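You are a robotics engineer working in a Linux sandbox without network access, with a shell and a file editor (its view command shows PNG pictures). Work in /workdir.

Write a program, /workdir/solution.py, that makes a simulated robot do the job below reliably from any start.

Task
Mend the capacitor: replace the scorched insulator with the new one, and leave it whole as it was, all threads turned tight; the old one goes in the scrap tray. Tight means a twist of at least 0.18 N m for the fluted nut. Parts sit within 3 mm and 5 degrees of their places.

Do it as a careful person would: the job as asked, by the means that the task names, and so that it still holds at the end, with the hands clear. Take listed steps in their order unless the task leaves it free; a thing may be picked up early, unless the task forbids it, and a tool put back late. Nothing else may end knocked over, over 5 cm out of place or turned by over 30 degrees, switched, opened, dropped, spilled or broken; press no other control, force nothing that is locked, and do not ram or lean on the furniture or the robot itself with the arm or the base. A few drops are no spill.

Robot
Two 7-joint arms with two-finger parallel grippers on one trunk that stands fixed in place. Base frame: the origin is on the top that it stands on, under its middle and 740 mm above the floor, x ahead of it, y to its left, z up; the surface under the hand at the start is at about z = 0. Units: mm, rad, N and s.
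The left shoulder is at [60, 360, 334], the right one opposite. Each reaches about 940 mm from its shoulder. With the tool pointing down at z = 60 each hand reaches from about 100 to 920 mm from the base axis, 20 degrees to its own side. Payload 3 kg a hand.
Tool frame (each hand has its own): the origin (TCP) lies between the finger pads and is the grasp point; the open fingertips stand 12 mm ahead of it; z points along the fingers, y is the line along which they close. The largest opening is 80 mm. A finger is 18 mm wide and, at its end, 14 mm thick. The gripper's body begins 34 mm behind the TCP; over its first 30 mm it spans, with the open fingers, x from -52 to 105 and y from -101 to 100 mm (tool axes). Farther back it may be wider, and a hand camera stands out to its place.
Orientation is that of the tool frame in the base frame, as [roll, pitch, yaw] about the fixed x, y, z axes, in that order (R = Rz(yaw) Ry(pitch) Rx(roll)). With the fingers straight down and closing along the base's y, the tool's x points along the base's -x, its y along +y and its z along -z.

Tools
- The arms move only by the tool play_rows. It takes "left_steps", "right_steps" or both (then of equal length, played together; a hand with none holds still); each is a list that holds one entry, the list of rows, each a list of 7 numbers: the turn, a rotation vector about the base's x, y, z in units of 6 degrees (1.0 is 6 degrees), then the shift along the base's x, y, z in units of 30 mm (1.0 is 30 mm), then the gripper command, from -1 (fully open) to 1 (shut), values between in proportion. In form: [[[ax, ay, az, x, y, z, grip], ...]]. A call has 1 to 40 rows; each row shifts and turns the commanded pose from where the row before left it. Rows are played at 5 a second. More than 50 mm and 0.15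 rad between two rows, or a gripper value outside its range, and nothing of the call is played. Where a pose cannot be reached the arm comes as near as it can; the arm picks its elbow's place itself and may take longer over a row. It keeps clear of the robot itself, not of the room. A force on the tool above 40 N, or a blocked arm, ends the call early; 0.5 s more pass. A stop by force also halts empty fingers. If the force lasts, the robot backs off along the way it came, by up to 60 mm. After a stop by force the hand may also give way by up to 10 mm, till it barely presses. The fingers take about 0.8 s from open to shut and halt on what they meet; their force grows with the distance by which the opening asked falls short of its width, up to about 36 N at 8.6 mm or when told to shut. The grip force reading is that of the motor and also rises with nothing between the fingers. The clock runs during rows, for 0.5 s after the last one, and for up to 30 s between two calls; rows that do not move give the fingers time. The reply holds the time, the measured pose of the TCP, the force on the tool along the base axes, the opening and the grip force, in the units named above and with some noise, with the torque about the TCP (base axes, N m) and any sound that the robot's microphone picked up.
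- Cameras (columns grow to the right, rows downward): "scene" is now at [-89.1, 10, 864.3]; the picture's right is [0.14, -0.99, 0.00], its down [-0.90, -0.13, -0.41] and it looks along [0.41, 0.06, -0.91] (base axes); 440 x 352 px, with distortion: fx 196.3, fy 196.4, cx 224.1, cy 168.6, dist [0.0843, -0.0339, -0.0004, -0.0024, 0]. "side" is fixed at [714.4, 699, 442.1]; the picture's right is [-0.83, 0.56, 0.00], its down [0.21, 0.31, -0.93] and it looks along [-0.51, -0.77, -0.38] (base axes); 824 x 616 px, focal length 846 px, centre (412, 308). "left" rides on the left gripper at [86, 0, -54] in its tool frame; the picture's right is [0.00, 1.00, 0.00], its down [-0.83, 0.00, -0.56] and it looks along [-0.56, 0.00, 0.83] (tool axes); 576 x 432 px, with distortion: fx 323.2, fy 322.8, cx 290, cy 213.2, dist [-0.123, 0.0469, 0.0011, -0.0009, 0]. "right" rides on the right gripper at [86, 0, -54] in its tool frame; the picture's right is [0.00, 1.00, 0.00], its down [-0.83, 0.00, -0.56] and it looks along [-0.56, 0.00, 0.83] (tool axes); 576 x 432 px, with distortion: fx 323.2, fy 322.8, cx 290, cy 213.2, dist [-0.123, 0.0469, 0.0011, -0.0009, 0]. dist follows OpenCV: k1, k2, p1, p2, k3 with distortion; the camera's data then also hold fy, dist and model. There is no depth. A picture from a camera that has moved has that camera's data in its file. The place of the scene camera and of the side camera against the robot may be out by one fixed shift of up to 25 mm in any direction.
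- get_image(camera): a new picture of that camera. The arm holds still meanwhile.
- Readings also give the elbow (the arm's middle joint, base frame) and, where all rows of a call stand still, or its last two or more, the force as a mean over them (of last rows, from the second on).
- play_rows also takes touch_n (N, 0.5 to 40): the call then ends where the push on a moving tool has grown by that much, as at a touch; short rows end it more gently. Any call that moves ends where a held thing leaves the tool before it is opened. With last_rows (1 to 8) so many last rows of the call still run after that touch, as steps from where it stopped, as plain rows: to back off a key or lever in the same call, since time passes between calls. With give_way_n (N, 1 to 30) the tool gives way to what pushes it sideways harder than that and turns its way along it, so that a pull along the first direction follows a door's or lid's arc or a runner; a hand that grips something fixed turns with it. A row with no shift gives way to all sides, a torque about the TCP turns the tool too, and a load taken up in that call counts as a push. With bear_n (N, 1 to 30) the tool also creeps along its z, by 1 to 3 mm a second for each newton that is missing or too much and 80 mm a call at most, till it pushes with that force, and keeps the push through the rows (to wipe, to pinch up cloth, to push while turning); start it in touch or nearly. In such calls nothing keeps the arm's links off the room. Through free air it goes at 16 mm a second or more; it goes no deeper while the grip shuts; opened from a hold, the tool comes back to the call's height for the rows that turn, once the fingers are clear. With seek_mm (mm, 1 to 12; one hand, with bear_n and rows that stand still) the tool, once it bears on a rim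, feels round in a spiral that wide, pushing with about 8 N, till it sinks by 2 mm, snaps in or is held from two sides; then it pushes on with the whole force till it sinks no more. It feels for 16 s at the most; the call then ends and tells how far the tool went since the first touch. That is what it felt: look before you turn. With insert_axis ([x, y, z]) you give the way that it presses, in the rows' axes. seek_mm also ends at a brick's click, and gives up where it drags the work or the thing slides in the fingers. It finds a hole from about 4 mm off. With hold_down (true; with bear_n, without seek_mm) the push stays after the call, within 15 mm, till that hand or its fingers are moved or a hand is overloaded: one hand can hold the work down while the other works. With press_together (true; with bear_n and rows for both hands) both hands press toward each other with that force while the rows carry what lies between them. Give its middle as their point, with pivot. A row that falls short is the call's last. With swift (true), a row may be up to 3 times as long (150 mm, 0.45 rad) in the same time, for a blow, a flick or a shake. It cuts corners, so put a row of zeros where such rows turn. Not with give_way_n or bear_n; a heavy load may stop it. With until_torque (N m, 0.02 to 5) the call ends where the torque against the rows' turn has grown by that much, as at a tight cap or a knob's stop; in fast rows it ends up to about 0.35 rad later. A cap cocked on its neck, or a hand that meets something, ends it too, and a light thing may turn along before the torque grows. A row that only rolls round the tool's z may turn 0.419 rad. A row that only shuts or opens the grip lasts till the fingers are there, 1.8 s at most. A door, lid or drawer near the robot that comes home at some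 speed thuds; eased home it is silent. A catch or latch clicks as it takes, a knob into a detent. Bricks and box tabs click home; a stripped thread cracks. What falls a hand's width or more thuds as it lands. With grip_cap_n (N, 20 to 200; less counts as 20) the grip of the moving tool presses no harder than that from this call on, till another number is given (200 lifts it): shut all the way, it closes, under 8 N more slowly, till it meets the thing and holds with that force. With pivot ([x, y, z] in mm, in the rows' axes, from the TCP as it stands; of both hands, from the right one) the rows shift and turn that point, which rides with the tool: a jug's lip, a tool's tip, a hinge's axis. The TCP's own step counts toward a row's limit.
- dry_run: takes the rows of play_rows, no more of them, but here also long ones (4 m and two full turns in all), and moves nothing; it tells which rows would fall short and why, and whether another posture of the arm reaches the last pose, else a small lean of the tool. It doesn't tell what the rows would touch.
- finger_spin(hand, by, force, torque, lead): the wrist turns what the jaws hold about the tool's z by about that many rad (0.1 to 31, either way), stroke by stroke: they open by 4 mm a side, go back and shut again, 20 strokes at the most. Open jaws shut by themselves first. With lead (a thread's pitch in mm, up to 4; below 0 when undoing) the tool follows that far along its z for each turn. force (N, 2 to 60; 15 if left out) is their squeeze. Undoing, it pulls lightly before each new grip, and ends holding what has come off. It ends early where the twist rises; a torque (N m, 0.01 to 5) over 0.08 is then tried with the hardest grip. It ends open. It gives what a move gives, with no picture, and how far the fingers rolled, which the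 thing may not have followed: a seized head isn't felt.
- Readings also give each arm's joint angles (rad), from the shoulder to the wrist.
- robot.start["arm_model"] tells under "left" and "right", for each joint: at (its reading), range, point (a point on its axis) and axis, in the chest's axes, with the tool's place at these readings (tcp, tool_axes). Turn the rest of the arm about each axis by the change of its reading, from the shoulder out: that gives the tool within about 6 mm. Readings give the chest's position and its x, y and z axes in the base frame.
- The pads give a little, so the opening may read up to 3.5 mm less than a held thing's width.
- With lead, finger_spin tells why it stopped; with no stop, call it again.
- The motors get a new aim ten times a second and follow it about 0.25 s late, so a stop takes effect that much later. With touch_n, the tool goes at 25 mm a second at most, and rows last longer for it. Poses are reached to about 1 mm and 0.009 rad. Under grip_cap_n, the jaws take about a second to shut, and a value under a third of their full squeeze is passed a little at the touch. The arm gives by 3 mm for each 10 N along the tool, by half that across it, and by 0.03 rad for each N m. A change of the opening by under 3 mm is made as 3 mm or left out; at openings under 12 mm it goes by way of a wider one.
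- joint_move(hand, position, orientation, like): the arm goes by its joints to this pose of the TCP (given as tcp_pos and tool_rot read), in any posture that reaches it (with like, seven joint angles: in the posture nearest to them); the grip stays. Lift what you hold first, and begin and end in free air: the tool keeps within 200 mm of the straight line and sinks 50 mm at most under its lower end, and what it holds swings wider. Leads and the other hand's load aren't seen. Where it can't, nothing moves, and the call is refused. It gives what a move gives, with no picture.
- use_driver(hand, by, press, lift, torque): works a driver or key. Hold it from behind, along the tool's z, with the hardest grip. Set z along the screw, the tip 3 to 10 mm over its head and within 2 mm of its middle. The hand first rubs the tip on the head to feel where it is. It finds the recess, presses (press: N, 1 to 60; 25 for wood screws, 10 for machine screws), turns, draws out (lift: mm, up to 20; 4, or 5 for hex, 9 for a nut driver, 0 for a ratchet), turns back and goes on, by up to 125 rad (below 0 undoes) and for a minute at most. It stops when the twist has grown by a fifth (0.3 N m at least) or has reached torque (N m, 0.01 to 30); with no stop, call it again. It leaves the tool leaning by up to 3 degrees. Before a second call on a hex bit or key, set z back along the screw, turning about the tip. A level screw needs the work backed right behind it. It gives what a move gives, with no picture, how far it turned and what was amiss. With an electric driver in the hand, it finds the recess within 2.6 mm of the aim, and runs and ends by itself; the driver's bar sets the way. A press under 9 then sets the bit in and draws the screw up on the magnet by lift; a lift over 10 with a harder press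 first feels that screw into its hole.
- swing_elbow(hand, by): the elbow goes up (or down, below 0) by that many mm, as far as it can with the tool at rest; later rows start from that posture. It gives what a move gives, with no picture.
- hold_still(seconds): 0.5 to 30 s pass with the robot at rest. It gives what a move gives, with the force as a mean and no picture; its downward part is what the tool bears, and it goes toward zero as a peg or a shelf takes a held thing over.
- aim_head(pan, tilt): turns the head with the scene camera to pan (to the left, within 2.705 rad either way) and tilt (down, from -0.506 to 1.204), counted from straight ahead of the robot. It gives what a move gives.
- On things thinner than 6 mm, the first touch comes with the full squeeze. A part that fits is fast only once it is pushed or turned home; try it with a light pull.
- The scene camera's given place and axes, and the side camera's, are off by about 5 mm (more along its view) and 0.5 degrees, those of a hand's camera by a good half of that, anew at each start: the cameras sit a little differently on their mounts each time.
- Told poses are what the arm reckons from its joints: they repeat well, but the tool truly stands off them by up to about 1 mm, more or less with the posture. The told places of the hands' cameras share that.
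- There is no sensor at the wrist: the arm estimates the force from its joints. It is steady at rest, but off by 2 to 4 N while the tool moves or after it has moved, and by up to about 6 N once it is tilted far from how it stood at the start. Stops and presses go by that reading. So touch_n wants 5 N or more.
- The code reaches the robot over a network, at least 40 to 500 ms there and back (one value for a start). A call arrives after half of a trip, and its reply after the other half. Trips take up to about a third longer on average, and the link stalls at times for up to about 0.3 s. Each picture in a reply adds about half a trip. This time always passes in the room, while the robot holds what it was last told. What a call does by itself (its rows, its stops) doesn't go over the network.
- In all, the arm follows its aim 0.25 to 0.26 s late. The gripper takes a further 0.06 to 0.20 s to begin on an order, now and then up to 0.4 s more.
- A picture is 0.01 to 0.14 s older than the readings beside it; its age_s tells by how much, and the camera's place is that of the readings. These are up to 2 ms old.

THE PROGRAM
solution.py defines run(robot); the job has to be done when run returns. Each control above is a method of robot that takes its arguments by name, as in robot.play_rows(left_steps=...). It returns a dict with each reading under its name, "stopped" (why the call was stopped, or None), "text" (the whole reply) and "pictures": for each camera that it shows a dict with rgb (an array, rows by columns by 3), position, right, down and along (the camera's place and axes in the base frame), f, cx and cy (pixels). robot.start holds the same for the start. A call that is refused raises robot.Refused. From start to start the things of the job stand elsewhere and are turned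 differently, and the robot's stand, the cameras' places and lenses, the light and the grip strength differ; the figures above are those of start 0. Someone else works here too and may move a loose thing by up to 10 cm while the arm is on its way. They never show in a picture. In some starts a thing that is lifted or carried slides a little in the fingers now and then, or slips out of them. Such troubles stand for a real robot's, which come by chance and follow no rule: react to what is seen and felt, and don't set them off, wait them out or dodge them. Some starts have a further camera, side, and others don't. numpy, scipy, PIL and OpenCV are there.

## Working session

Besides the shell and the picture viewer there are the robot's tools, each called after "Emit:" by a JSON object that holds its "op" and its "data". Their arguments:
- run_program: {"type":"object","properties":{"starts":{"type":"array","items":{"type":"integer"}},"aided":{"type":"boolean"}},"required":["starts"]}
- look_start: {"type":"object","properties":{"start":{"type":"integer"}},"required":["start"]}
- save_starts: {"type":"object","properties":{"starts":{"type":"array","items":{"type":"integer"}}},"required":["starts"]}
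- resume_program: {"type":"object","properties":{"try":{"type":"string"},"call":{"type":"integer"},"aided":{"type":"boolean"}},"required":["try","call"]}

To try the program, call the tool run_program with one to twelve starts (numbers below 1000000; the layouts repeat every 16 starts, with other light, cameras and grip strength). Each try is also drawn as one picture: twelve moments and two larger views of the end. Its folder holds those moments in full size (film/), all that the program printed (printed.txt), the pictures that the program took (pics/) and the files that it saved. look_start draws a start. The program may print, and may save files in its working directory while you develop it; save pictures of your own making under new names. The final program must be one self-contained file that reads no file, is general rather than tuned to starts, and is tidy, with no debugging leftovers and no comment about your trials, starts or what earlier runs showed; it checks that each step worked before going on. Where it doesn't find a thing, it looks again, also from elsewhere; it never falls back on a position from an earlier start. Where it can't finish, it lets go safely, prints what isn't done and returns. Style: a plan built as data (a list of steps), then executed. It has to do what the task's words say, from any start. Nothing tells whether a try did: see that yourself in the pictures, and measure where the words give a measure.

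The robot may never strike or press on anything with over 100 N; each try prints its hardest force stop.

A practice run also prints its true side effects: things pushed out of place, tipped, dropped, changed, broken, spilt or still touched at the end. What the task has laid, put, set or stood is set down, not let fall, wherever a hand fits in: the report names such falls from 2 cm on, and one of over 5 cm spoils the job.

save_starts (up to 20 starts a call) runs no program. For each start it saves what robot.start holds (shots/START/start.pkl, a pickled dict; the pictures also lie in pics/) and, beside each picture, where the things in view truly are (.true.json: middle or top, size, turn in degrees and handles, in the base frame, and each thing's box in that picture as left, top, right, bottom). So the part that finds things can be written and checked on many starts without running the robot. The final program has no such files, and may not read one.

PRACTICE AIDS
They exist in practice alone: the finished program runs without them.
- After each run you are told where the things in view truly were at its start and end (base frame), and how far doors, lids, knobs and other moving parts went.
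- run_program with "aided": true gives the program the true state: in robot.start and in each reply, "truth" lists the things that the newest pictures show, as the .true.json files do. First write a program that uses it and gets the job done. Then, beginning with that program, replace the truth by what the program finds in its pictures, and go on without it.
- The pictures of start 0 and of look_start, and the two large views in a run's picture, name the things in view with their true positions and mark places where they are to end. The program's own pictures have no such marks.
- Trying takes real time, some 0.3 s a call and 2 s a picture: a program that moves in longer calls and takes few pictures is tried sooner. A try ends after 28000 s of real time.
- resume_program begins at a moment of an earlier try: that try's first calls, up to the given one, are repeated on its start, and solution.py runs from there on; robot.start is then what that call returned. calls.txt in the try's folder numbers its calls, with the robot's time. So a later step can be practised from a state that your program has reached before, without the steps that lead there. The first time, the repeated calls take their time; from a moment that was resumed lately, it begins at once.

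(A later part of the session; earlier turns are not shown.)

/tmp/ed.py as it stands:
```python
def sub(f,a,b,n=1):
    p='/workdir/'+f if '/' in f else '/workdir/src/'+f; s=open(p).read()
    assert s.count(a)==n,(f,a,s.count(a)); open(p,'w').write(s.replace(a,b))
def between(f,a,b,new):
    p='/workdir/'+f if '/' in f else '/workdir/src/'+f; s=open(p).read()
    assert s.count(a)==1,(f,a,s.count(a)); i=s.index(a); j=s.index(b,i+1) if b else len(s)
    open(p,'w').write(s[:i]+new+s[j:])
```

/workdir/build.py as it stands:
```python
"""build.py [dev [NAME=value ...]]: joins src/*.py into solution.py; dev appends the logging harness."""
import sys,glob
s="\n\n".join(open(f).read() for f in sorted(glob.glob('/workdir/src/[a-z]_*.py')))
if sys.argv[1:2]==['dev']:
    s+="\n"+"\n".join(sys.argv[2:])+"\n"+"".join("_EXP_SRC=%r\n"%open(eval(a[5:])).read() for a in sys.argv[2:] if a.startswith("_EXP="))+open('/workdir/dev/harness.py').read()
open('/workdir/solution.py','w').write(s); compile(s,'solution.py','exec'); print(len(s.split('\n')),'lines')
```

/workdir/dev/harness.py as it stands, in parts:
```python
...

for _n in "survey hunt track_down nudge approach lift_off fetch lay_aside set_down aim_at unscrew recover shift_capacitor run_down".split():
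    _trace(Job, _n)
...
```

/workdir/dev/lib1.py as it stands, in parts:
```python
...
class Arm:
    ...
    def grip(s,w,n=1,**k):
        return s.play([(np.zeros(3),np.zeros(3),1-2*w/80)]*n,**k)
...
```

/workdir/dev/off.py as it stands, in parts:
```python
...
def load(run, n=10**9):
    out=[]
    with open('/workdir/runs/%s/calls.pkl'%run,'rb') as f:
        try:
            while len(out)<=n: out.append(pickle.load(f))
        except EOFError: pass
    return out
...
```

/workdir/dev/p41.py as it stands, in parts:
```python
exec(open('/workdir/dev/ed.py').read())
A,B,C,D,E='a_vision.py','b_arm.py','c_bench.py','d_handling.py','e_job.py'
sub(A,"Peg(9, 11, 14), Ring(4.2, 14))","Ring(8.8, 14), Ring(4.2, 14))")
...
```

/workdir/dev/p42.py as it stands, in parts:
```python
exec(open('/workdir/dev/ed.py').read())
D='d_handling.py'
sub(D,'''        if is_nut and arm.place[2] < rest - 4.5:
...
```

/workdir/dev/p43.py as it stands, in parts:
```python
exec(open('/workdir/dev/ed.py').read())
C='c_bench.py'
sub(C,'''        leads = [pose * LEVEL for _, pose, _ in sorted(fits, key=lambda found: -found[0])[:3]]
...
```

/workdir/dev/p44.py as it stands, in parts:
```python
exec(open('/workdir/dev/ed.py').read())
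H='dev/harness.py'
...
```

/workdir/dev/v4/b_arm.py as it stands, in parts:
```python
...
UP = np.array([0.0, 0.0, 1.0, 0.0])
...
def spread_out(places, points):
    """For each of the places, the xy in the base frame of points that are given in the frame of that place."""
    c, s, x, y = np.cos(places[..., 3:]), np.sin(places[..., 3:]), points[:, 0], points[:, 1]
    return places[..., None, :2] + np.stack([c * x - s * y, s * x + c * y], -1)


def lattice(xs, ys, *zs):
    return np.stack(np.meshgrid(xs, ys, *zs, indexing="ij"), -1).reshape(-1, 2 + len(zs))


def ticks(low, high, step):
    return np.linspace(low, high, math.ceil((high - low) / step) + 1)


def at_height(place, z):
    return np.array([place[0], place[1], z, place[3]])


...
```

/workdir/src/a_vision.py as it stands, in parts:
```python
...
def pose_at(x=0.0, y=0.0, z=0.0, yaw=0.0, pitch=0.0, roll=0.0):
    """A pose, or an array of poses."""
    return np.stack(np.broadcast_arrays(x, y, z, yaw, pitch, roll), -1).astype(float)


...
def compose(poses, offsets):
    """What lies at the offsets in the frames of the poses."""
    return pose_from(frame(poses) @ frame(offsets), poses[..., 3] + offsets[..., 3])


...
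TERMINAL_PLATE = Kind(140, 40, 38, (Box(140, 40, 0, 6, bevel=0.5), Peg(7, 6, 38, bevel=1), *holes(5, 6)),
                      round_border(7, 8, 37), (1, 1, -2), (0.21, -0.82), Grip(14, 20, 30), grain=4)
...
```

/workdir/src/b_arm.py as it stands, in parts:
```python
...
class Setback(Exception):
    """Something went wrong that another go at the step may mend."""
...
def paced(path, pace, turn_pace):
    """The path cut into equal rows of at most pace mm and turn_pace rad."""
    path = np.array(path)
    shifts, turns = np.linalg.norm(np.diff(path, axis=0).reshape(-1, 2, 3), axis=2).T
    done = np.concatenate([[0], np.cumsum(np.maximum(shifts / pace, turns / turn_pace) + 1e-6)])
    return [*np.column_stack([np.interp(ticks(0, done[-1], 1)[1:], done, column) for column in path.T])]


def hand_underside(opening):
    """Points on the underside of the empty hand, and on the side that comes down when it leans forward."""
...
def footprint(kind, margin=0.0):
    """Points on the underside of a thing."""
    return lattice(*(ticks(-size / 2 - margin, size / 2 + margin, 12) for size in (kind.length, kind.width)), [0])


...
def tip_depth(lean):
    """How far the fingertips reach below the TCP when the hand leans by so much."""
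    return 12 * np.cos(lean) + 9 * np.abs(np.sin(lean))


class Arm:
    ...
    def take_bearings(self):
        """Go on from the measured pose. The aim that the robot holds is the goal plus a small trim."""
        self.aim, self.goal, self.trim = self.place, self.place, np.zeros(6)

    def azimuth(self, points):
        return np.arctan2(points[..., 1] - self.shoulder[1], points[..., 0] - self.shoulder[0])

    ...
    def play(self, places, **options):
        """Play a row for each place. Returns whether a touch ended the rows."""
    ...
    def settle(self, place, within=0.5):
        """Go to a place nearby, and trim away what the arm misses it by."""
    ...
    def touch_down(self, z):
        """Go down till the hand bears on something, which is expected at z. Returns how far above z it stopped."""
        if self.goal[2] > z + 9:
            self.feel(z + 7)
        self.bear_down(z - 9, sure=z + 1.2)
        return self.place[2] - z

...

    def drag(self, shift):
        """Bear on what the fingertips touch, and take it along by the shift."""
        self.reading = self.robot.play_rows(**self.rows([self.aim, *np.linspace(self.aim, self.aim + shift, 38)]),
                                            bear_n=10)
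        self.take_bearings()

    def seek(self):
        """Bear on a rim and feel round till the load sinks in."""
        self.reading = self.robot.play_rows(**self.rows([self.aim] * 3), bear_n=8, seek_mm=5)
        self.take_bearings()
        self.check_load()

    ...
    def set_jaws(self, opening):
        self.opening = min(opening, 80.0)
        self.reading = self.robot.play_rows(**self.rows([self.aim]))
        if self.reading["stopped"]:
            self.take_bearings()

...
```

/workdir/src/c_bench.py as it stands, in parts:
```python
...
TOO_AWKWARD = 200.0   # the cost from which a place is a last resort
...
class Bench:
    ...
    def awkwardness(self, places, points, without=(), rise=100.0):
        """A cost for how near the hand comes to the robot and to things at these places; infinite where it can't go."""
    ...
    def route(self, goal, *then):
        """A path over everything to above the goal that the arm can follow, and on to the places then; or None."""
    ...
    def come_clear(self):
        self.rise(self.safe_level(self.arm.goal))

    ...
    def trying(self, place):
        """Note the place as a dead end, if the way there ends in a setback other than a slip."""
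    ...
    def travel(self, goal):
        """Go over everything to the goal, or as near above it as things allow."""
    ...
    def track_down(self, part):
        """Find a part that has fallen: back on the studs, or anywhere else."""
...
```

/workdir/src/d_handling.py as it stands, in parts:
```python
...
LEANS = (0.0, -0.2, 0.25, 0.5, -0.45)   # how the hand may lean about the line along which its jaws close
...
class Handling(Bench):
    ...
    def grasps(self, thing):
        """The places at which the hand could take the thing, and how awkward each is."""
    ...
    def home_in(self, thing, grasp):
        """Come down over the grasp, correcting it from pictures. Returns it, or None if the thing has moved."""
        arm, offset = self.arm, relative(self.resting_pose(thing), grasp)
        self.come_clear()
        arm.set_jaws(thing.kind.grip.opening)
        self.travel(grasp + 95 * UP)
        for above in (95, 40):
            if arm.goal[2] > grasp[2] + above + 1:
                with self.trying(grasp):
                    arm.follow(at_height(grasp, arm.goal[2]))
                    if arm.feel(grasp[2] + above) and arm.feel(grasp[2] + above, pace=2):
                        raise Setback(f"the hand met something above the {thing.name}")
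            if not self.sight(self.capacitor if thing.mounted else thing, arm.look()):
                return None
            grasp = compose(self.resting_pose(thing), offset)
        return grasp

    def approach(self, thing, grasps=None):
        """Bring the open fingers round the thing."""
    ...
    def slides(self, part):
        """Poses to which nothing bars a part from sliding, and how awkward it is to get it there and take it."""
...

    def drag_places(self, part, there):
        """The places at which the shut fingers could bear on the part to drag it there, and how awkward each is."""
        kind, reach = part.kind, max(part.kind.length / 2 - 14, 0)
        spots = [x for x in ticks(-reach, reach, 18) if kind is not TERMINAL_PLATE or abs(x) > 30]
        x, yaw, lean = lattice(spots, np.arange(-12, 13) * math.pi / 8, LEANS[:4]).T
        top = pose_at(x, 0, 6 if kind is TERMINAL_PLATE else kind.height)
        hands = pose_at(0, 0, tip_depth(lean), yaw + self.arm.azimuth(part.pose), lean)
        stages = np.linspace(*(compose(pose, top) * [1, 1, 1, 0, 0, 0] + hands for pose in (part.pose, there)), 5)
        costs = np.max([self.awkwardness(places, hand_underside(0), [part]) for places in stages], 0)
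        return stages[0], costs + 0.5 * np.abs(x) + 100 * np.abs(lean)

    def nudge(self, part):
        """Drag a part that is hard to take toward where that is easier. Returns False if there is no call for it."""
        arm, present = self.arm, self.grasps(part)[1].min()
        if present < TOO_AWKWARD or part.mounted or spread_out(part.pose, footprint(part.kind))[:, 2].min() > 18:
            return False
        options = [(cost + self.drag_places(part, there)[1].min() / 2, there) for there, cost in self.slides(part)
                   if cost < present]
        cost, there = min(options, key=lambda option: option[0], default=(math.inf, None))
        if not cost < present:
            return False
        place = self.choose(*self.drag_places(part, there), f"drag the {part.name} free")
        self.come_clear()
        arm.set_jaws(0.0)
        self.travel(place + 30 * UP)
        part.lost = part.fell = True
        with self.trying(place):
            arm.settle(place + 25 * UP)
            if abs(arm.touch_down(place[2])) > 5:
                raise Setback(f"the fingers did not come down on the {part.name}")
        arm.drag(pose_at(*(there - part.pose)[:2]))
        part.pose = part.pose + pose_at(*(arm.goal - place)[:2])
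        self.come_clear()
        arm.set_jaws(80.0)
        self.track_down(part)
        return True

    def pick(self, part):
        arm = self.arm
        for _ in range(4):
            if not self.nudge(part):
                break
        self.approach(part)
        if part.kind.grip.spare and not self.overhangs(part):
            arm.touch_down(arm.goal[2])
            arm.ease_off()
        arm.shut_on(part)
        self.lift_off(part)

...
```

```bash
cd /workdir; cut -c1-250 runs/037_start106/log.txt
```

```text
   0    0.0 FROM STATE 448.3 448.3 [136.2, 187.0, 144.1] [136.1, 187.0, 144.3]
   0    0.0 recover()
   0    0.0  track_down(clamp bridge)
   1    0.0   choose(arr(4000, 6),arr(4000,),look from) -> [115.5 148.1 220.0 1.075] cheapest 2
   3  451.4   travel([115.5 148.1 220.0 1.075]) -> None at [115.5 147.9 219.7 1.078 -0.002 0.000] q [1.31, 0.04, 0.15, 2.33, -0.01, 0.76, 0.39]
   4  451.4   PIC right
   4  451.4   LOST TRUTH clamp bridge [([175.0, 203.0, 5.0], -86.0, 0)]
   5  451.4   choose(arr(4000, 6),arr(4000,),look from) -> [181.9 189.2 220.0 3.175] cheapest 4
   7  457.6   travel([181.9 189.2 220.0 3.175]) -> None at [182.0 189.3 220.2 3.177 0.002 0.002] q [1.09, 0.19, 0.27, 2.14, -0.07, 0.82, -1.77]
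   8  457.6   PIC right
   8  457.6   LOST TRUTH clamp bridge [([175.0, 203.0, 5.0], -86.0, 0)]
   9  457.6   choose(arr(4000, 6),arr(4000,),look from) -> [140.5 202.2 220.0 4.472] cheapest 87
  11  462.7   travel([140.5 202.2 220.0 4.472]) -> None at [140.8 201.7 219.6 4.474 -0.003 0.002] q [1.05, 0.21, 0.38, 2.12, -0.11, 0.83, -2.97]
  12  462.7   PIC right
  12  462.7   LOST TRUTH clamp bridge [([175.0, 203.0, 5.0], -86.0, 0)]
  12  462.7   recognise(capacitor,(view,view,view)) -> True 0.90[251.5 211.6 0.1 -1.547] TRUE d=[-0.5  0.6] dz=-0 dyaw=0 tilt=0
  12  462.7   find_fallen(clamp bridge,(view,view,view)) -> True 0.98[174.9 203.6 -0.0 -1.490 -0.002 -0.005] 0.51[195.9 209.8 0.1 -1.056 0.003 -0.005] tipping (0, 0) [174.9 203.6 -0.0 -1.490]
  12  462.7   note_if_mounted(clamp bridge) -> None mounted False fell True TRUE d=[-0.1  0.6] dz=-0 dyaw=1 tilt=0
  12  462.7 ===== take off clamp bridge real 21 cpu 10
  12  462.7 nudge(clamp bridge)
  13  462.7  choose(arr(700, 6),arr(700,),drag the clamp bridge free) -> [177.7 169.1 22.0 0.191] cheapest 39
  16  497.4  travel([177.7 169.1 52.0 0.191]) -> None at [178.8 170.3 56.7 0.196 0.002 0.002] q [1.8, 0.53, -0.41, 2.21, 0.45, 0.48, 0.84]
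  19  500.9  settle([177.7 169.1 47.0 0.191]) -> None e [0.5 -0.7 0.1 -0.005 0.002 0.002] trim [-0.6 -1.7 -0.1 -0.001]
  20  502.6  feel(28.96) -> False at [178.3 168.9 28.7 0.187 0.002 0.002] F [-0.8, -0.1, 0.7]
  21  505.0  feel(12.96,pace=1.50,force=6.50) -> True at [178.0 169.3 21.9 0.189 0.001 0.002] F [-1.4, 0.8, 0.8]
  21  505.0  touch_down(21.96) -> -0.06 
  22  513.6  PLAY_ROWS {'bear_n': 10} ["right joints allow a turn about the tool's z of: [1.222, 0.0]", 'the right forearm leant on something, up to 17 N', 'stops so far: 1', 'stopped in row 36 (right hand): the arm was blocked; the commanded pose is
  22  513.6  drag([-82.3 -56.8 0.0 0.000]) -> None at [104.3 121.1 22.0 0.194 -0.002 0.000] F [-0.6, -1.3, -1.2]
  23  515.1  NOTE ['the right forearm leant on something, up to 19 N']
  23  515.1  feel(32.02,force=12) -> False at [105.7 120.8 32.0 0.191 -0.004 0.004] F [-1.6, -2.4, -0.5]
  24  516.8  NOTE ['the right forearm leant on something, up to 14 N']
  25  518.6  track_down(clamp bridge)
  26  518.6   dry: right hand would fall short: row 5, 6, 7, 8, 9, 10, 11, 12, 13, 14, 15, 16, 17, 18, 19, 20, 21, 22, 23, 24, 25, 26, 27, 28, 29, 30, 31, 32 (row 5: the arm would meet the robot's body; short by 5.0 mm and 0.0 rad; another posture o
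  27  518.6   dry: right hand would fall short: row 4, 5, 6, 7, 8, 9, 10, 11, 12, 13, 14, 15, 16, 17, 18, 19, 20, 21, 22, 23, 24, 25, 26, 27, 28, 29, 30, 31 (row 4: the arm would meet the robot's body; short by 6.0 mm and 0.017 rad; another posture 
  28  518.6   dry: right hand would fall short: row 5, 6, 7, 8, 9, 10, 11, 12, 13, 14, 15, 16, 17, 18, 19, 20, 21, 22, 23, 24, 25, 26, 27, 28, 29, 30, 31 (row 5: the arm would meet the robot's body; short by 6.0 mm and 0.0 rad; another posture of th
  29  518.6   choose(arr(4000, 6),arr(4000,),look from) -> [56.7 140.0 220.0 0.014] cheapest 25
  30  518.6   dry: right hand would fall short: row 4, 5, 6, 7, 8, 9, 10, 11, 12, 13, 14, 15, 16, 17, 18, 19, 20, 21, 22, 23, 24, 25, 26, 27, 28, 29, 30, 31 (row 4: the arm would meet the robot's body; short by 6.0 mm and 0.0 rad; another posture of
  31  518.6   dry: right hand would fall short: row 4, 5, 6, 7, 8, 9, 10, 11, 12, 13, 14, 15, 16, 17, 18, 19, 20, 21, 22, 23, 24, 25, 26, 27, 28, 29, 30, 31 (row 4: the arm would meet the robot's body; short by 5.0 mm and 0.017 rad; another posture 
  32  518.6   dry: right hand would fall short: row 5, 6, 7, 8, 9, 10, 11, 12, 13, 14, 15, 16, 17, 18, 19, 20, 21, 22, 23, 24, 25, 26, 27, 28, 29, 30, 31 (row 5: the arm would meet the robot's body; short by 4.0 mm and 0.0 rad; another posture of th
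  34  525.0   travel([56.7 140.0 220.0 0.014]) -> None at [57.7 140.1 220.7 0.011 0.005 0.004] q [1.84, 0.01, -0.27, 2.37, 0.01, 0.76, 1.56]
  35  525.0   PIC right
  35  525.0   LOST TRUTH clamp bridge [([104.0, 154.0, 5.0], -88.0, 0)]
  36  525.0   choose(arr(4000, 6),arr(4000,),look from) -> [124.7 117.1 220.0 2.114] cheapest 4
  38  531.1   travel([124.7 117.1 220.0 2.114]) -> None at [125.7 116.8 220.3 2.107 -0.003 -0.000] q [1.69, -0.04, -0.26, 2.43, -0.01, 0.74, -0.66]
  39  531.1   PIC right
  39  531.1   LOST TRUTH clamp bridge [([104.0, 154.0, 5.0], -88.0, 0)]
  40  531.1   choose(arr(4000, 6),arr(4000,),look from) -> [136.7 187.4 220.0 4.197] cheapest 26
  42  537.0   travel([136.7 187.4 220.0 4.197]) -> None at [138.4 187.4 220.5 4.195 0.002 0.004] q [1.61, 0.16, -0.18, 2.18, 0.03, 0.81, -2.79]
  43  537.0   PIC right
  43  537.0   LOST TRUTH clamp bridge [([104.0, 154.0, 5.0], -88.0, 0)]
  43  537.0   recognise(capacitor,(view,view,view)) -> True 0.89[251.3 212.1 0.1 -1.547] TRUE d=[-0.7  1.1] dz=-0 dyaw=0 tilt=0
  43  537.0   find_fallen(clamp bridge,(view,view,view)) -> True 0.97[103.7 154.3 0.3 -1.534 0.001 -0.005] 0.51[106.6 157.8 8.8 -1.546 0.043 0.067] tipping (0, 0) [103.7 154.3 0.3 -1.534]
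  43  537.0   note_if_mounted(clamp bridge) -> None mounted False fell True TRUE d=[-0.3  0.3] dz=0 dyaw=0 tilt=0
  43  537.0 nudge(clamp bridge)
  43  537.0 approach(clamp bridge)
  44  537.0  choose(arr(665, 6),arr(665,),grip the clamp bridge) -> [103.7 154.3 13.8 1.608] cheapest 0
  48  556.3  JOINT_MOVE {} ['stops so far: 1'] [103.6, 154.3, 109.1] 40.0 [1.452, 0.295, 0.033, 2.339, -0.019, 0.513, -0.112]
  48  556.3  travel([103.7 154.3 108.8 1.608]) -> None at [103.6 154.3 109.1 1.611 0.006 0.002] q [1.45, 0.3, 0.03, 2.34, -0.02, 0.51, -0.11]
  49  556.3  PIC right
  49  556.3  recognise(clamp bridge,(view)) -> True 0.97[104.1 154.6 0.0 -1.531] TRUE d=[0.1 0.6] dz=0 dyaw=0 tilt=0
  51  561.6  feel(53.80) -> False at [104.0 154.7 53.7 1.611 0.007 0.002] F [-0.4, -0.2, -1.6]
  52  561.6  PIC right
  52  561.6  recognise(clamp bridge,(view)) -> True 0.92[104.0 154.6 0.1 -1.534] TRUE d=[0.  0.6] dz=0 dyaw=0 tilt=0
  53  563.2  settle([104.0 154.6 53.8 1.607]) -> None e [-0.0 0.1 -0.3 0.003 0.005 0.002] trim [0.0 0.0 0.0 0.000]
  54  565.5  feel(19.80) -> False at [103.9 154.6 19.2 1.611 0.007 0.002] F [-1.2, -0.7, -0.7]
  55  567.1  feel(13.80,pace=2) -> False at [103.8 154.8 13.5 1.611 0.005 0.002] F [-1.4, -0.7, 0.1]
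  56  568.7 lift_off(clamp bridge)
  56  568.7  take_up(clamp bridge) -> None hold [-0.1 -0.0 -13.4 -3.142] w 27.5 f 34.2
  57  571.0  feel(38.80,pace=4,force=12) -> False at [104.0 154.9 37.9 1.611 -0.000 -0.006] F [-1.5, -0.9, -1.4]
  58  571.0 PIC right
  58  571.0 check_hold(view) -> True 0.97[-0.4 -0.4 -13.2 -3.144 0.004 -0.002] hold [-0.4 -0.4 -13.2 -3.144 0.004 -0.002] TRUE d=[0.5 0.5] dz=-0 dyaw=0 tilt=0
  58  571.0 lay_aside(clamp bridge)
  59  571.0  choose(arr(2159, 6),arr(2159,),lay the clamp bridge aside) -> [91.8 172.6 13.2 1.120 0.004 -0.002] cheapest 57
  59  571.0  set_down([91.8 172.6 13.2 1.120 0.004 -0.002],0.00)
  62  576.8   travel([91.8 172.6 43.2 1.120 0.004 -0.002]) -> None at [91.3 172.8 58.0 1.124 0.005 -0.004] q [1.56, 0.46, -0.04, 2.26, 0.04, 0.43, 0.36]
  63  576.8   PIC right
  63  576.8   check_hold(view) -> True 0.96[-0.5 -0.4 -13.1 -3.144 0.002 -0.003] hold [-0.5 -0.4 -13.1 -3.144 0.002 -0.003] TRUE d=[0.5 0.1] dz=-0 dyaw=0 tilt=0
  64  579.9   feel(20.22) -> False at [91.7 172.9 20.1 1.126 0.005 -0.004] F [-1.8, 0.4, 1.1]
  65  582.4   feel(4.22,pace=1.50,force=6.50) -> True at [91.8 173.3 13.3 1.126 -0.000 -0.004] F [-0.9, -0.3, 1.7]
  65  582.4   touch_down(13.22) -> 0.08 
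  68  586.6   feel(32.11,force=12) -> False at [91.8 173.2 32.2 1.117 -0.000 -0.004] F [-0.9, -0.1, -1.4]
  69  588.2 ===== take off terminal plate real 145 cpu 37
  69  588.2 END real 145
```

```bash
cd /workdir; cat > dev/t44.py <<'EOF'
exec(open('/workdir/dev/off.py').read())
c=load('037_start106')
for n in (16,21,22,23,24,26):
    r=c[n][2]; print(n,[l for l in r['text'].split('\n') if not l.startswith(('left','chest','head','clock','right_t','right_f','right_w'))][:8] if n!=26 else r['text'][-400:])
EOF
python3 dev/t44.py; grep -l "leant" runs/*/log.txt; grep -h "leant" runs/0[23]*/log.txt | cut -c1-200 | head; ls runs/037_start106/film
```

```text
16 ['right_mean force: [-1.71, -0.31, 0.41]', 'right_joint angles: [1.798, 0.527, -0.408, 2.21, 0.45, 0.483, 0.84]', 'right_elbow: [41.9, -134.0, 568.9]', "right joints allow a turn about the tool's z of: [1.396, -5.411]"]
21 ['right_joint angles: [1.775, 0.613, -0.37, 2.183, 0.527, 0.431, 0.794]', 'right_elbow: [39.9, -114.2, 548.0]', "right joints allow a turn about the tool's z of: [1.396, -5.585]", "stopped in row 8 (right hand): the force on the tool changed by as much as was asked; the commanded pose now lies on the row's line, as far along as the tool got"]
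22 ['right_joint angles: [1.679, 0.476, -0.155, 2.407, 0.264, 0.271, 1.093]', 'right_elbow: [49.0, -142.1, 577.1]', "right joints allow a turn about the tool's z of: [1.222, 0.0]", 'the right forearm leant on something, up to 17 N', 'stops so far: 1', 'stopped in row 36 (right hand): the arm was blocked; the commanded pose is now the measured one']
23 ['right_joint angles: [1.688, 0.449, -0.169, 2.417, 0.253, 0.288, 1.103]', 'right_elbow: [49.0, -149.9, 583.9]', "right joints allow a turn about the tool's z of: [0.698, 0.0]", 'the right forearm leant on something, up to 19 N', 'stops so far: 1']
24 ['right_mean force: [-0.87, -1.27, -0.29]', 'right_joint angles: [1.772, 0.38, -0.25, 2.435, 0.269, 0.347, 1.093]', 'right_elbow: [41.9, -168.0, 597.8]', "right joints allow a turn about the tool's z of: [0.698, 0.0]", 'the right forearm leant on something, up to 14 N', 'stops so far: 1']
26 right hand would fall short: row 5, 6, 7, 8, 9, 10, 11, 12, 13, 14, 15, 16, 17, 18, 19, 20, 21, 22, 23, 24, 25, 26, 27, 28, 29, 30, 31, 32 (row 5: the arm would meet the robot's body; short by 5.0 mm and 0.0 rad; another posture of the arm reaches the last pose)
runs/037_start106/log.txt
  22  513.6  PLAY_ROWS {'bear_n': 10} ["right joints allow a turn about the tool's z of: [1.222, 0.0]", 'the right forearm leant on something, up to 17 N', 'stops so far: 1', 'stopped in row 36 (right
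  23  515.1  NOTE ['the right forearm leant on something, up to 19 N']
  24  516.8  NOTE ['the right forearm leant on something, up to 14 N']
00_0s.png
01_29s.png
02_60s.png
03_90s.png
04_119s.png
05_151s.png
06_188s.png
07_234s.png
08_294s.png
09_389s.png
10_487s.png
11_588s.png
```

View /workdir/runs/037_start106/film.png

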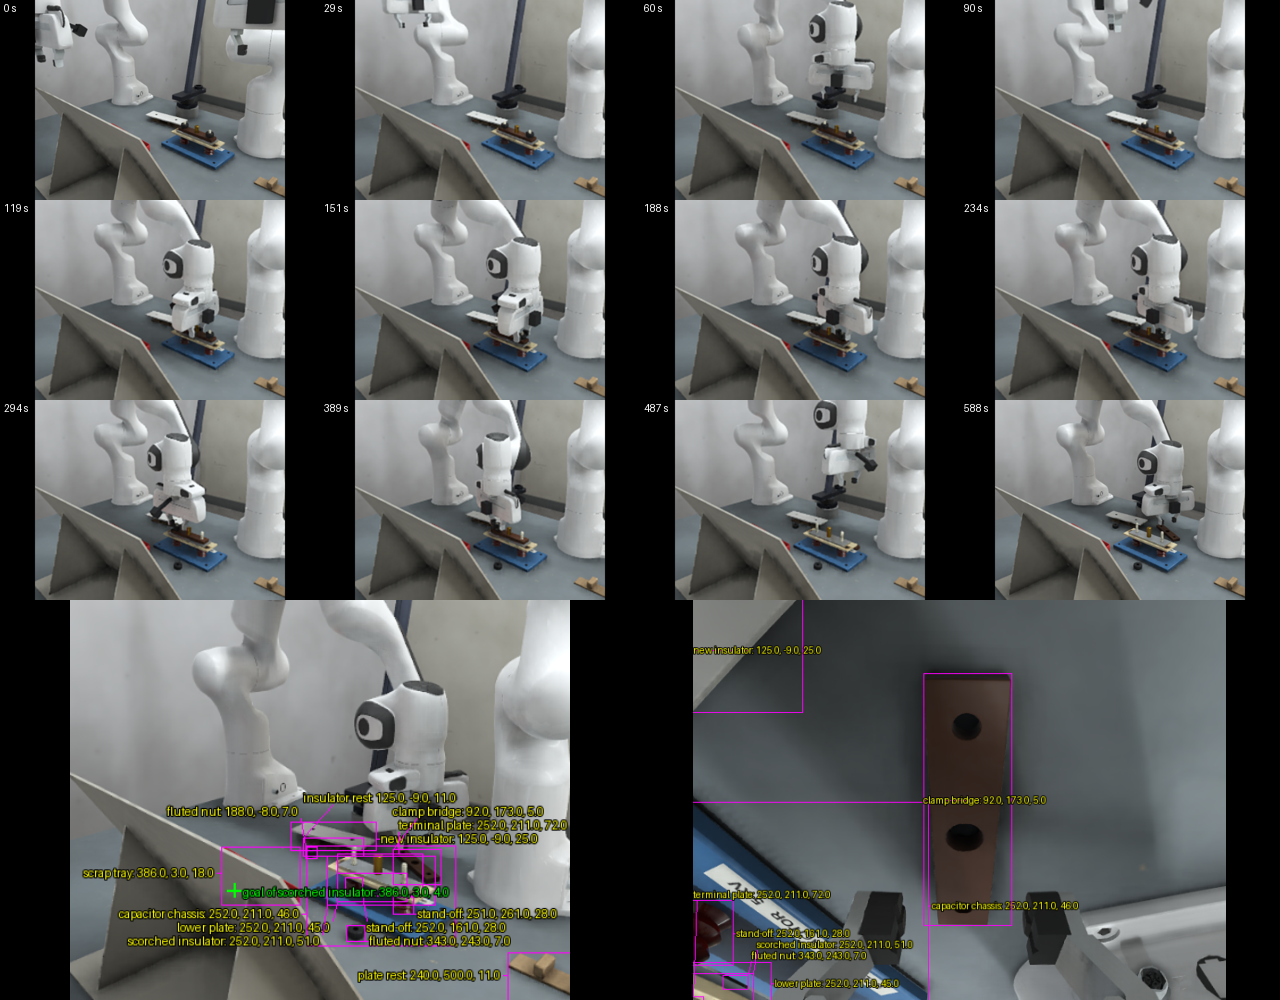

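```bash
cd /workdir; cat > dev/p45.py <<'EOF'
exec(open('/workdir/dev/ed.py').read())
B,C,D='b_arm.py','c_bench.py','d_handling.py'
between(B,'    def drag(self, shift)','    def seek','''    def drag(self, shift):
        """Press on what the fingertips touch, and take it along by the shift."""
        pressing = self.goal - 3.5 * UP
        self.play([pressing] * 2)
        self.play(paced([pressing, pressing + shift], 5, 1), touch_n=20)
        self.take_bearings()

''')
between(D,'    def drag_places(','        self.come_clear()\n        arm.set_jaws(0.0)','''    def drag_to(self, part, there):
        """The least awkward drag of the part to there by the shut fingers: its cost, and where it begins and ends."""
        kind, reach = part.kind, max(part.kind.length / 2 - 14, 0)
        spots = [x for x in ticks(-reach, reach, 18) if kind is not TERMINAL_PLATE or abs(x) > 30]
        x, yaw, lean = lattice(spots, np.arange(-8, 9) * math.pi / 8, LEANS[:4]).T
        tops = pose_at(x, 0, 6 if kind is TERMINAL_PLATE else kind.height)
        hands = pose_at(0, 0, tip_depth(lean), yaw + self.arm.azimuth(part.pose), lean)
        stages = np.linspace(*(compose(pose, tops) * [1, 1, 1, 0, 0, 0] + hands for pose in (part.pose, there)), 5)
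        costs = np.max([self.awkwardness(places, hand_underside(0), [part]) for places in stages], 0)
        costs += 0.5 * np.abs(x) + 100 * np.abs(lean) + 4 * np.abs(yaw)
        return costs.min(), *stages[[0, -1], costs.argmin()]

    def best_drag(self, part):
        """Where to begin and end a drag that makes the part easier to take; None if there is no call or no way."""
        present, options = self.grasps(part)[1].min(), []
        if present < TOO_AWKWARD or part.mounted or spread_out(part.pose, footprint(part.kind))[:, 2].min() > 18:
            return None
        for there, cost in self.slides(part):
            if cost < present:
                toil, start, end = self.drag_to(part, there)
                options.append((cost + toil / 2, start, end))
        for cost, start, end in sorted(options, key=lambda option: option[0])[:8]:
            if cost < present and self.route(start + 30 * UP, start, end) is not None:
                return start, end
        return None

    def drag(self, part, start, end):
        """Drag the part along with the shut fingers on its top, and see where it has got to."""
        arm = self.arm
''')
between(D,'        self.travel(place + 30 * UP)\n        part.lost','        self.approach(part)\n        if part.kind.grip.spare','''        self.travel(start + 30 * UP)
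        part.lost = part.fell = True
        with self.trying(start):
            arm.settle(start + 25 * UP)
            if abs(arm.touch_down(start[2])) > 5:
                raise Setback(f"the fingers did not come down on the {part.name}")
            arm.drag(at_height(end - start, 0.0))
        part.pose = part.pose + pose_at(*(arm.goal - start)[:2])
        self.come_clear()
        arm.set_jaws(80.0)
        self.track_down(part)

    def pick(self, part):
        arm = self.arm
        for _ in range(4):
            ends = self.best_drag(part)
            if ends is None:
                break
            self.drag(part, *ends)
''')
sub('dev/harness.py','track_down nudge approach','track_down drag approach')
EOF
python3 dev/p45.py; python3 build.py dev "_STATE='/workdir/dev/state_035_start106_266.pkl'" "_STOP='take off terminal plate'"
```

```text
2237 lines
```

Emit:
{"op": "resume_program", "data": {"try": "035_start106", "call": 266, "aided": true}}

```text
start 106: the program ran to its end; ended at 583 s after 66 calls; force stops 0; side effects: none; picture: runs/038_start106/film.png
truly, at the start (base frame, mm): capacitor chassis middle [225.0, 221.0, 46.0], turned -90.0 degrees; stand-off middle [225.0, 271.0, 28.0], turned -90.0 degrees; stand-off middle [224.0, 171.0, 28.0], turned -90.0 degrees; lower plate middle [225.0, 221.0, 45.0], turned -90.0 degrees; new insulator middle [125.0, -9.0, 25.0], turned -82.0 degrees; terminal plate middle [225.0, 221.0, 72.0], turned -90.0 degrees; clamp bridge middle [225.0, 221.0, 64.0], turned -90.0 degrees; fluted nut middle [225.0, 271.0, 76.0], turned -90.0 degrees; fluted nut middle [224.0, 171.0, 76.0], turned -90.0 degrees; scorched insulator middle [225.0, 221.0, 50.0], turned -90.0 degrees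; scrap top [386.0, 3.0, 4.0], turned -95.0 degrees; leaflet middle [569.0, 210.0, 133.0], turned -92.0 degrees; scrap tray middle [386.0, 3.0, 18.0], turned -95.0 degrees; plate rest middle [240.0, 500.0, 11.0], turned -90.0 degrees
truly, at the end (base frame, mm): capacitor chassis middle [252.0, 211.0, 46.0], turned -89.0 degrees; stand-off middle [251.0, 261.0, 28.0], turned -89.0 degrees; stand-off middle [252.0, 161.0, 28.0], turned -89.0 degrees; lower plate middle [252.0, 211.0, 45.0], turned -89.0 degrees; new insulator middle [125.0, -9.0, 25.0], turned -82.0 degrees; terminal plate middle [252.0, 211.0, 72.0], turned -89.0 degrees; clamp bridge middle [90.0, 173.0, 5.0], turned -117.0 degrees; fluted nut middle [343.0, 243.0, 7.0], turned -43.0 degrees; fluted nut middle [188.0, -8.0, 7.0], turned -33.0 degrees; scorched insulator middle [252.0, 211.0, 51.0], turned -89.0 degrees; insulator rest middle [125.0, -9.0, 11.0], turned -82.0 degrees; scrap tray middle [386.0, 3.0, 18.0], turned -95.0 degrees; plate rest middle [240.0, 500.0, 11.0], turned -90.0 degrees
stopped early
calls 66 clock 582 real 137
```

```bash
cd /workdir; cat > dev/sl.sh <<'EOF'
# short log: sl.sh RUN [from] [to]
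awk -v a=${2:-0} -v b=${3:-99999} '$1>=a && $1<=b' /workdir/runs/$1/log.txt | grep -vE "PIC right|look from|travel\(\[[-0-9. ]* (220|260|400)\.0|stroke\(|settle\(|feel\(.*False|note_if|recognise\(capacitor" | uniq -f2 | cut -c1-${4:-200}
EOF
bash dev/sl.sh 038_start106 12; python3 build.py dev "_STATE='/workdir/dev/state_035_start209_552.pkl'"
```

```text
  12  462.5   LOST TRUTH clamp bridge [([175.0, 203.0, 5.0], -86.0, 0)]
  12  462.5   find_fallen(clamp bridge,(view,view,view)) -> True 0.98[174.8 203.5 -0.1 -1.490 -0.002 -0.011] 0.52[195.9 210.0 -0.3 -1.049 -0.001 -0.022] tipping (0, 0) [174.8 203.5 -0.1 -1.490]
  12  462.5 ===== take off clamp bridge real 21 cpu 9
  13  462.5 drag(clamp bridge,[177.6 169.0 21.9 0.191],[95.4 112.1 22.0 0.191])
  16  495.8  travel([177.6 169.0 51.9 0.191]) -> None at [178.8 170.0 56.4 0.196 -0.000 0.002] q [1.82, 0.53, -0.42, 2.21, 0.47, 0.48, 0.83]
  21  503.3  feel(12.90,pace=1.50,force=6.50) -> True at [177.2 168.9 22.1 0.187 -0.000 0.002] F [-0.5, -0.2, 0.3]
  21  503.3  touch_down(21.90) -> 0.20 
  23  510.6  drag([-82.3 -56.9 0.0 0.000]) -> None at [96.2 113.6 22.1 0.189 -0.002 0.006] F [1.9, 0.7, 6.2]
  26  515.5  track_down(clamp bridge)
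  30  519.9   REFUSED joint_move it found no way there; nothing moved
  31  519.9   LOST TRUTH clamp bridge [([97.0, 150.0, 5.0], -89.0, 0)]
  35  530.6   JOINT_MOVE {} [] [116.2, 109.4, 220.5] 80.1 [1.272, -0.059, 0.18, 2.457, 0.017, 0.742, -0.67]
  36  530.6   LOST TRUTH clamp bridge [([97.0, 150.0, 5.0], -89.0, 0)]
  40  536.3   find_fallen(clamp bridge,(view,view,view)) -> True 0.97[96.9 149.6 0.1 -1.539 -0.001 -0.005] 0.40[97.0 143.5 15.2 -1.538] tipping (0, 0) [96.9 149.6 0.1 -1.539]
  40  536.3 approach(clamp bridge)
  41  536.3  choose(arr(665, 6),arr(665,),grip the clamp bridge) -> [96.9 149.6 13.8 1.603] cheapest 0
  44  550.0  travel([96.9 149.6 108.8 1.603]) -> None at [96.9 149.8 108.2 1.602 -0.000 0.002] q [1.56, 0.29, -0.05, 2.36, 0.04, 0.49, -0.13]
  45  550.0  recognise(clamp bridge,(view)) -> True 0.99[97.5 149.9 -0.2 -1.536] TRUE d=[ 0.5 -0.1] dz=-0 dyaw=1 tilt=0
  48  555.4  recognise(clamp bridge,(view)) -> True 0.94[97.5 149.5 0.3 -1.538] TRUE d=[ 0.5 -0.5] dz=0 dyaw=1 tilt=0
  53  563.5 lift_off(clamp bridge)
  53  563.5  take_up(clamp bridge) -> None hold [0.2 0.0 -13.5 -3.142] w 27.5 f 34.0
  55  565.7 check_hold(view) -> True 0.97[0.5 -0.4 -13.4 -3.137 0.005 -0.001] hold [0.5 -0.4 -13.4 -3.137 0.005 -0.001] TRUE d=[ 0.3 -0.1] dz=-0 dyaw=0 tilt=0
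  55  565.7 lay_aside(clamp bridge)
  56  565.7  choose(arr(2159, 6),arr(2159,),lay the clamp bridge aside) -> [91.4 171.8 13.4 1.113 0.005 -0.001] cheapest 57
  56  565.7  set_down([91.4 171.8 13.4 1.113 0.005 -0.001],0.00)
  59  571.4   travel([91.4 171.8 43.4 1.113 0.005 -0.001]) -> None at [90.8 172.1 57.2 1.117 0.003 0.002] q [1.66, 0.46, -0.13, 2.26, 0.15, 0.43, 0.29]
  60  571.4   check_hold(view) -> True 0.93[0.4 -0.4 -13.2 -3.137 0.002 -0.002] hold [0.4 -0.4 -13.2 -3.137 0.002 -0.002] TRUE d=[ 0.3 -0.8] dz=-0 dyaw=0 tilt=0
  62  576.8   feel(4.41,pace=1.50,force=6.50) -> True at [90.8 172.9 13.4 1.117 0.002 0.002] F [-1.9, -1.2, 1.5]
  62  576.8   touch_down(13.41) -> -0.01 
  66  582.5 ===== take off terminal plate real 137 cpu 33
  66  582.5 END real 137
2236 lines
```

Emit:
{"op": "resume_program", "data": {"try": "035_start209", "call": 552, "aided": true}}

```text
start 209: the program ran to its end; ended at 1264 s after 204 calls; force stops 0; side effects: none; picture: runs/039_start209/film.png
truly, at the start (base frame, mm): capacitor chassis middle [161.0, 142.0, 46.0], turned -156.0 degrees; stand-off middle [207.0, 162.0, 28.0], turned -156.0 degrees; stand-off middle [116.0, 121.0, 28.0], turned -156.0 degrees; new insulator middle [238.0, -97.0, 25.0], turned -111.0 degrees; terminal plate middle [161.0, 142.0, 72.0], turned -156.0 degrees; clamp bridge middle [161.0, 142.0, 64.0], turned -156.0 degrees; fluted nut middle [207.0, 162.0, 76.0], turned -156.0 degrees; fluted nut middle [116.0, 121.0, 76.0], turned -156.0 degrees; scorched insulator middle [161.0, 142.0, 50.0], turned -156.0 degrees; scrap top [400.0, -182.0, 4.0], turned -93.0 degrees; spares carton middle [650.0, 600.0, 85.0], turned -93.0 degrees; leaflet middle [584.0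, 117.0, 133.0], turned -92.0 degrees; plate rest middle [240.0, 350.0, 11.0], turned -90.0 degrees; scrap tray middle [400.0, -182.0, 18.0], turned -93.0 degrees; insulator rest middle [238.0, -97.0, 11.0], turned -111.0 degrees
truly, at the end (base frame, mm): capacitor chassis middle [162.0, 141.0, 46.0], turned -155.0 degrees; stand-off middle [207.0, 162.0, 28.0], turned -155.0 degrees; stand-off middle [116.0, 120.0, 28.0], turned -155.0 degrees; new insulator middle [163.0, 141.0, 50.0], turned -156.0 degrees; terminal plate middle [162.0, 141.0, 72.0], turned -155.0 degrees; clamp bridge middle [162.0, 142.0, 64.0], turned -156.0 degrees; fluted nut middle [207.0, 162.0, 76.0], turned -151.0 degrees; fluted nut middle [116.0, 120.0, 76.0], turned 177.0 degrees; scorched insulator middle [402.0, -182.0, 7.0], turned 87.0 degrees; scrap top [401.0, -182.0, 4.0], turned -93.0 degrees; plate rest middle [240.0, 350.0, 11.0], turned -90.0 degrees; insulator rest middle [238.0, -97.0, 11.0], turned -111.0 degrees
done
calls 204 clock 1263 real 403
```

```bash
cd /workdir; bash dev/sl.sh 039_start209 0 130
```

```text
   0    0.0 FROM STATE 902.8 902.8 [332.8, 171.8, 107.8] [332.9, 172.0, 107.9]
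   0    0.0 recover()
   0    0.0  track_down(second nut)
   4  906.0   UNEXPECTED fluted nut [306.0, 192.0, 7.0] yaw -148.0 tilt 180 was [207. 162.  76.]
   4  906.0   LOST TRUTH second nut [([207.0, 162.0, 76.0], -151.0, 0), ([306.0, 192.0, 7.0], -148.0, 180)]
   8  916.6   JOINT_MOVE {} [] [293.6, 193.0, 219.4] 36.1 [1.162, 0.283, 0.01, 1.997, -0.003, 0.862, 1.674]
   9  916.6   LOST TRUTH second nut [([207.0, 162.0, 76.0], -151.0, 0), ([306.0, 192.0, 7.0], -148.0, 180)]
  13  922.4   find_fallen(second nut,(view,view,view)) -> True 0.87[306.9 191.4 -0.9 3.863] 0.87[180.3 188.9 -0.1 6.761] tipping (1.25, 0) [306.7 191.6 0.0 3.863]
  13  922.4 ===== put on second nut real 17 cpu 4
  13  922.4 fetch(second nut)
  13  922.4  approach(second nut)
  14  922.4   choose(arr(1605, 6),arr(1605,),grip the second nut) -> [306.7 191.6 16.7 3.079 -0.450 0.000] cheapest 150
  18  933.0   JOINT_MOVE {} [] [306.5, 191.5, 111.8] 39.1 [0.82, 0.59, 0.257, 1.84, 0.319, 0.958, -2.248]
  18  933.0   travel([306.7 191.6 111.7 3.079 -0.450 0.000]) -> None at [306.5 191.5 111.8 3.083 -0.452 -0.002] q [0.82, 0.59, 0.26, 1.84, 0.32, 0.96, -2.25]
  19  933.0   recognise(second nut,(view)) -> True 0.77[306.6 190.8 0.0 3.863] TRUE d=[ 0.6 -1.2] dz=0 dyaw=0 tilt=180
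  22  938.4   recognise(second nut,(view)) -> True 0.73[307.1 190.6 0.0 3.863] TRUE d=[ 1.1 -1.4] dz=0 dyaw=0 tilt=180
  26  945.3  lift_off(second nut)
  26  945.3   take_up(second nut) -> None hold [-6.7 0.0 -14.8 0.000 0.452 0.000] w 24.4 f 41.6
  28  947.5  UNEXPECTED fluted nut [306.0, 191.0, 32.0] yaw -148.0 tilt 180 was [306. 192.   7.]
  28  947.5  check_hold(view) -> True 0.89[-6.7 0.0 -14.8 0.000 0.452 0.000] hold [-6.7 0.0 -14.8 0.000 0.452 0.000] TRUE d=[ 0.6 -0.3] dz=-0 dyaw=0 tilt=180
  28  947.5  lay_aside(second nut)
  29  947.5   choose(arr(3026, 6),arr(3026,),lay the second nut aside) -> [323.3 30.9 17.8 1.359 0.798 -0.000] cheapest 37
  29  947.5   set_down([323.3 30.9 17.8 1.359 0.798 -0.000],0.00)
  32  955.4    travel([323.3 30.9 47.8 1.359 0.798 -0.000]) -> None at [323.3 30.9 62.6 1.364 0.794 0.002] q [1.51, 0.72, -0.48, 1.87, 0.06, 1.38, -0.39]
  33  955.4    UNEXPECTED fluted nut [321.0, 23.0, 59.0] yaw 144.0 tilt 109 was [306. 191.  32.]
  33  955.4    check_hold(view) -> True 0.91[-6.7 0.2 -14.8 0.000 0.450 0.000] hold [-6.7 0.2 -14.8 0.000 0.450 0.000] TRUE d=[-1. -7.] dz=5 dyaw=0 tilt=109
  35  960.6    feel(8.82,pace=1.50,force=6.50) -> True at [323.4 30.9 18.1 1.364 0.794 0.002] F [-1.2, 0.0, 1.6]
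  35  960.6    touch_down(17.82) -> 0.28 
  39  966.6   track_down(second nut)
  43  972.0    JOINT_MOVE {} [] [302.4, -24.9, 219.6] 38.4 [0.932, -0.225, 0.012, 2.644, 0.007, 0.723, -0.239]
  44  972.0    UNEXPECTED fluted nut [331.0, 26.0, 12.0] yaw 169.0 tilt 90 was [321.  23.  59.]
  44  972.0    LOST TRUTH second nut [([207.0, 162.0, 76.0], -151.0, 0), ([331.0, 26.0, 12.0], 169.0, 90)]
  52  986.8    find_fallen(second nut,(view,view,view)) -> True 0.93[331.3 25.5 0.7 1.361] 0.68[330.8 23.1 0.8 -1.785] tipping (0.7, 0) [331.3 25.5 0.7 1.361]
  52  986.8  approach(second nut)
  53  986.8   choose(arr(105, 6),arr(105,),grip the second nut) -> [331.3 25.5 20.0 1.361] cheapest 0
  56  997.1   travel([331.3 25.5 115.0 1.361]) -> None at [331.2 25.3 114.8 1.358 -0.004 0.002] q [0.87, 0.18, 0.08, 2.5, -0.03, 0.46, -0.38]
  57  997.1   recognise(second nut,(view)) -> True 0.84[331.0 25.2 0.8 1.348] TRUE d=[ 0.  -0.8] dz=1 dyaw=88 tilt=90
  60 1002.5   recognise(second nut,(view)) -> True 0.83[331.2 25.5 1.0 1.333] TRUE d=[ 0.2 -0.5] dz=2 dyaw=87 tilt=90
  64 1009.4  lift_off(second nut)
  64 1009.4   take_up(second nut) -> None hold [-0.4 0.0 -19.6 0.000 0.004 -0.000] w 23.9 f 42.1
  66 1011.7  UNEXPECTED fluted nut [331.0, 26.0, 37.0] yaw 168.0 tilt 90 was [207. 162.  76.]
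  66 1011.7  check_hold(view) -> True 0.78[0.1 0.5 -19.8 -0.001 -0.008 -0.001] hold [0.1 0.5 -19.8 -0.001 -0.008 -0.001] TRUE d=[-0.6 -0.2] dz=-0 dyaw=88 tilt=90
  66 1011.7  lay_aside(second nut)
  67 1011.7   choose(arr(3035, 6),arr(3035,),lay the second nut aside) -> [323.2 28.4 19.6 1.360 0.708 0.002] cheapest 29
  67 1011.7   set_down([323.2 28.4 19.6 1.360 0.708 0.002],0.00)
  70 1017.6    travel([323.2 28.4 49.6 1.360 0.708 0.002]) -> None at [323.4 28.2 64.3 1.357 0.703 -0.002] q [1.06, 0.59, -0.01, 1.96, -0.2, 1.28, -0.18]
  71 1017.6    check_hold(view) -> True 0.78[0.0 0.5 -19.7 -0.001 -0.016 -0.001] hold [0.0 0.5 -19.7 -0.001 -0.016 -0.001] TRUE d=[-1.8 -8.1] dz=3 dyaw=79 tilt=49
  73 1023.3    feel(10.51,pace=1.50,force=6.50) -> True at [323.3 28.4 17.4 1.357 0.703 -0.002] F [-1.1, -0.2, 1.9]
  73 1023.3    touch_down(19.51) -> -2.11 
  77 1029.5   track_down(second nut)
  81 1033.0    UNEXPECTED fluted nut [326.0, 36.0, 7.0] yaw 174.0 tilt 0 was [331.  26.  37.]
  81 1033.0    LOST TRUTH second nut [([207.0, 162.0, 76.0], -151.0, 0), ([326.0, 36.0, 7.0], 174.0, 0)]
  89 1047.4    find_fallen(second nut,(view,view,view)) -> True 0.89[326.8 35.6 1.3 1.360] 0.60[325.2 30.8 10.6 1.360] tipping (0, 0) [326.8 35.6 1.3 1.360]
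  89 1047.4  approach(second nut)
  90 1047.4   choose(arr(4815, 6),arr(4815,),grip the second nut) -> [326.8 35.6 14.0 -0.740] cheapest 0
  93 1056.2   travel([326.8 35.6 109.0 -0.740]) -> None at [326.7 35.9 108.8 -0.742 0.002 0.002] q [1.0, 0.21, -0.03, 2.48, 0.02, 0.45, 1.71]
  94 1056.2   recognise(second nut,(view)) -> True 0.91[326.2 36.7 1.3 1.360] TRUE d=[0.2 0.7] dz=1 dyaw=0 tilt=0
  97 1061.6   recognise(second nut,(view)) -> True 0.92[326.1 37.2 1.3 1.360] TRUE d=[0.1 1.2] dz=1 dyaw=0 tilt=0
 101 1068.5  lift_off(second nut)
 101 1068.5   take_up(second nut) -> None hold [-0.0 -0.0 -13.8 0.000 -0.002 -0.000] w 24.6 f 42.5
 103 1070.9  check_hold(view) -> True 0.91[-0.0 0.2 -13.0 0.000] hold [-0.0 0.2 -13.0 0.000] TRUE d=[-0.6  1.1] dz=1 dyaw=0 tilt=0
 103 1070.9 lower_onto_studs(second nut)
 103 1070.9  aim_at(capacitor,<bound method Handling.seat_places of <<run_path>.Job object at 0x7fe7403b6510>>)
 104 1070.9   choose(arr(321, 6),arr(321,),bring the second nut to the capacitor) -> [115.7 122.5 81.9 -0.328] cheapest 0
 108 1077.6   travel([104.0 51.4 150.0 -0.328]) -> None at [104.0 50.9 150.2 -0.332 -0.000 0.001] q [1.26, -0.05, 0.21, 2.68, 0.02, 0.5, 1.78]
 110 1077.6   choose(arr(321, 6),arr(321,),bring the second nut to the capacitor) -> [116.8 120.1 82.1 -0.323] cheapest 0
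 112 1080.8  travel([116.8 120.1 120.1 -0.323]) -> None at [116.8 120.3 119.9 -0.323 -0.002 -0.002] q [1.25, 0.2, 0.19, 2.45, -0.08, 0.49, 1.84]
 113 1080.8  check_hold(view) -> True 0.91[-0.0 0.2 -13.0 0.000 0.004 0.000] hold [-0.0 0.2 -13.0 0.000 0.004 0.000] TRUE d=[-0.1  0.5] dz=1 dyaw=0 tilt=0
 116 1087.7  feel(80.93,pace=1.50,force=6.50) -> True at [115.5 120.2 90.1 -0.322 -0.002 -0.002] F [0.0, -2.2, 0.4]
 116 1087.7  touch_down(89.93) -> 0.17 
 116 1087.7  -> None 
 117 1089.1 ===== screw tight second nut real 166 cpu 18
 117 1089.1 approach(second nut,<bound method Handling.turning_grasps of <<run_path>.Job object at 0x7fe7403b6510>>)
 118 1089.1  choose(arr(321, 6),arr(321,),grip the second nut) -> [116.0 120.3 90.9 -0.323] cheapest 19
 122 1094.6  travel([116.0 120.3 185.9 -0.323]) -> None at [115.6 120.4 186.5 -0.323 -0.002 -0.002] q [1.23, 0.04, 0.22, 2.44, -0.02, 0.66, 1.79]
```

```bash
cd /workdir; ls runs | tail -4; tail -5 runs/039_start209/log.txt | cut -c1-160; python3 build.py dev "_STATE='/workdir/dev/state_032_start57_268.pkl'" "_STOP='scrap scorched insulator'"
```

```text
036_start106
037_start106
038_start106
039_start209
 202 1259.7 in_place(first nut,view) -> True 0.84[207.9 161.1 69.5 -2.723] seat [207.7 161.3 69.5 -2.723]TRUE d=[ 0.7 -0.7] dz=0 dyaw=0 tilt=0
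 202 1259.7 in_place(second nut,view) -> True 0.63[116.0 120.3 69.5 -2.723] seat [116.3 120.6 69.5 -2.723]TRUE d=[0.3 0.6] dz=0 dyaw=0 tilt=0
 202 1259.7 ===== withdraw real 402 cpu 22
 204 1263.4 travel([194.9 155.3 330.0 3.551]) -> None at [194.8 155.0 330.1 3.554 -0.002 -0.002] q [1.16, -0.04, 0.16, 2.12, 0.01, 1.06, -2.24]
 204 1263.4 END real 403
2237 lines
```

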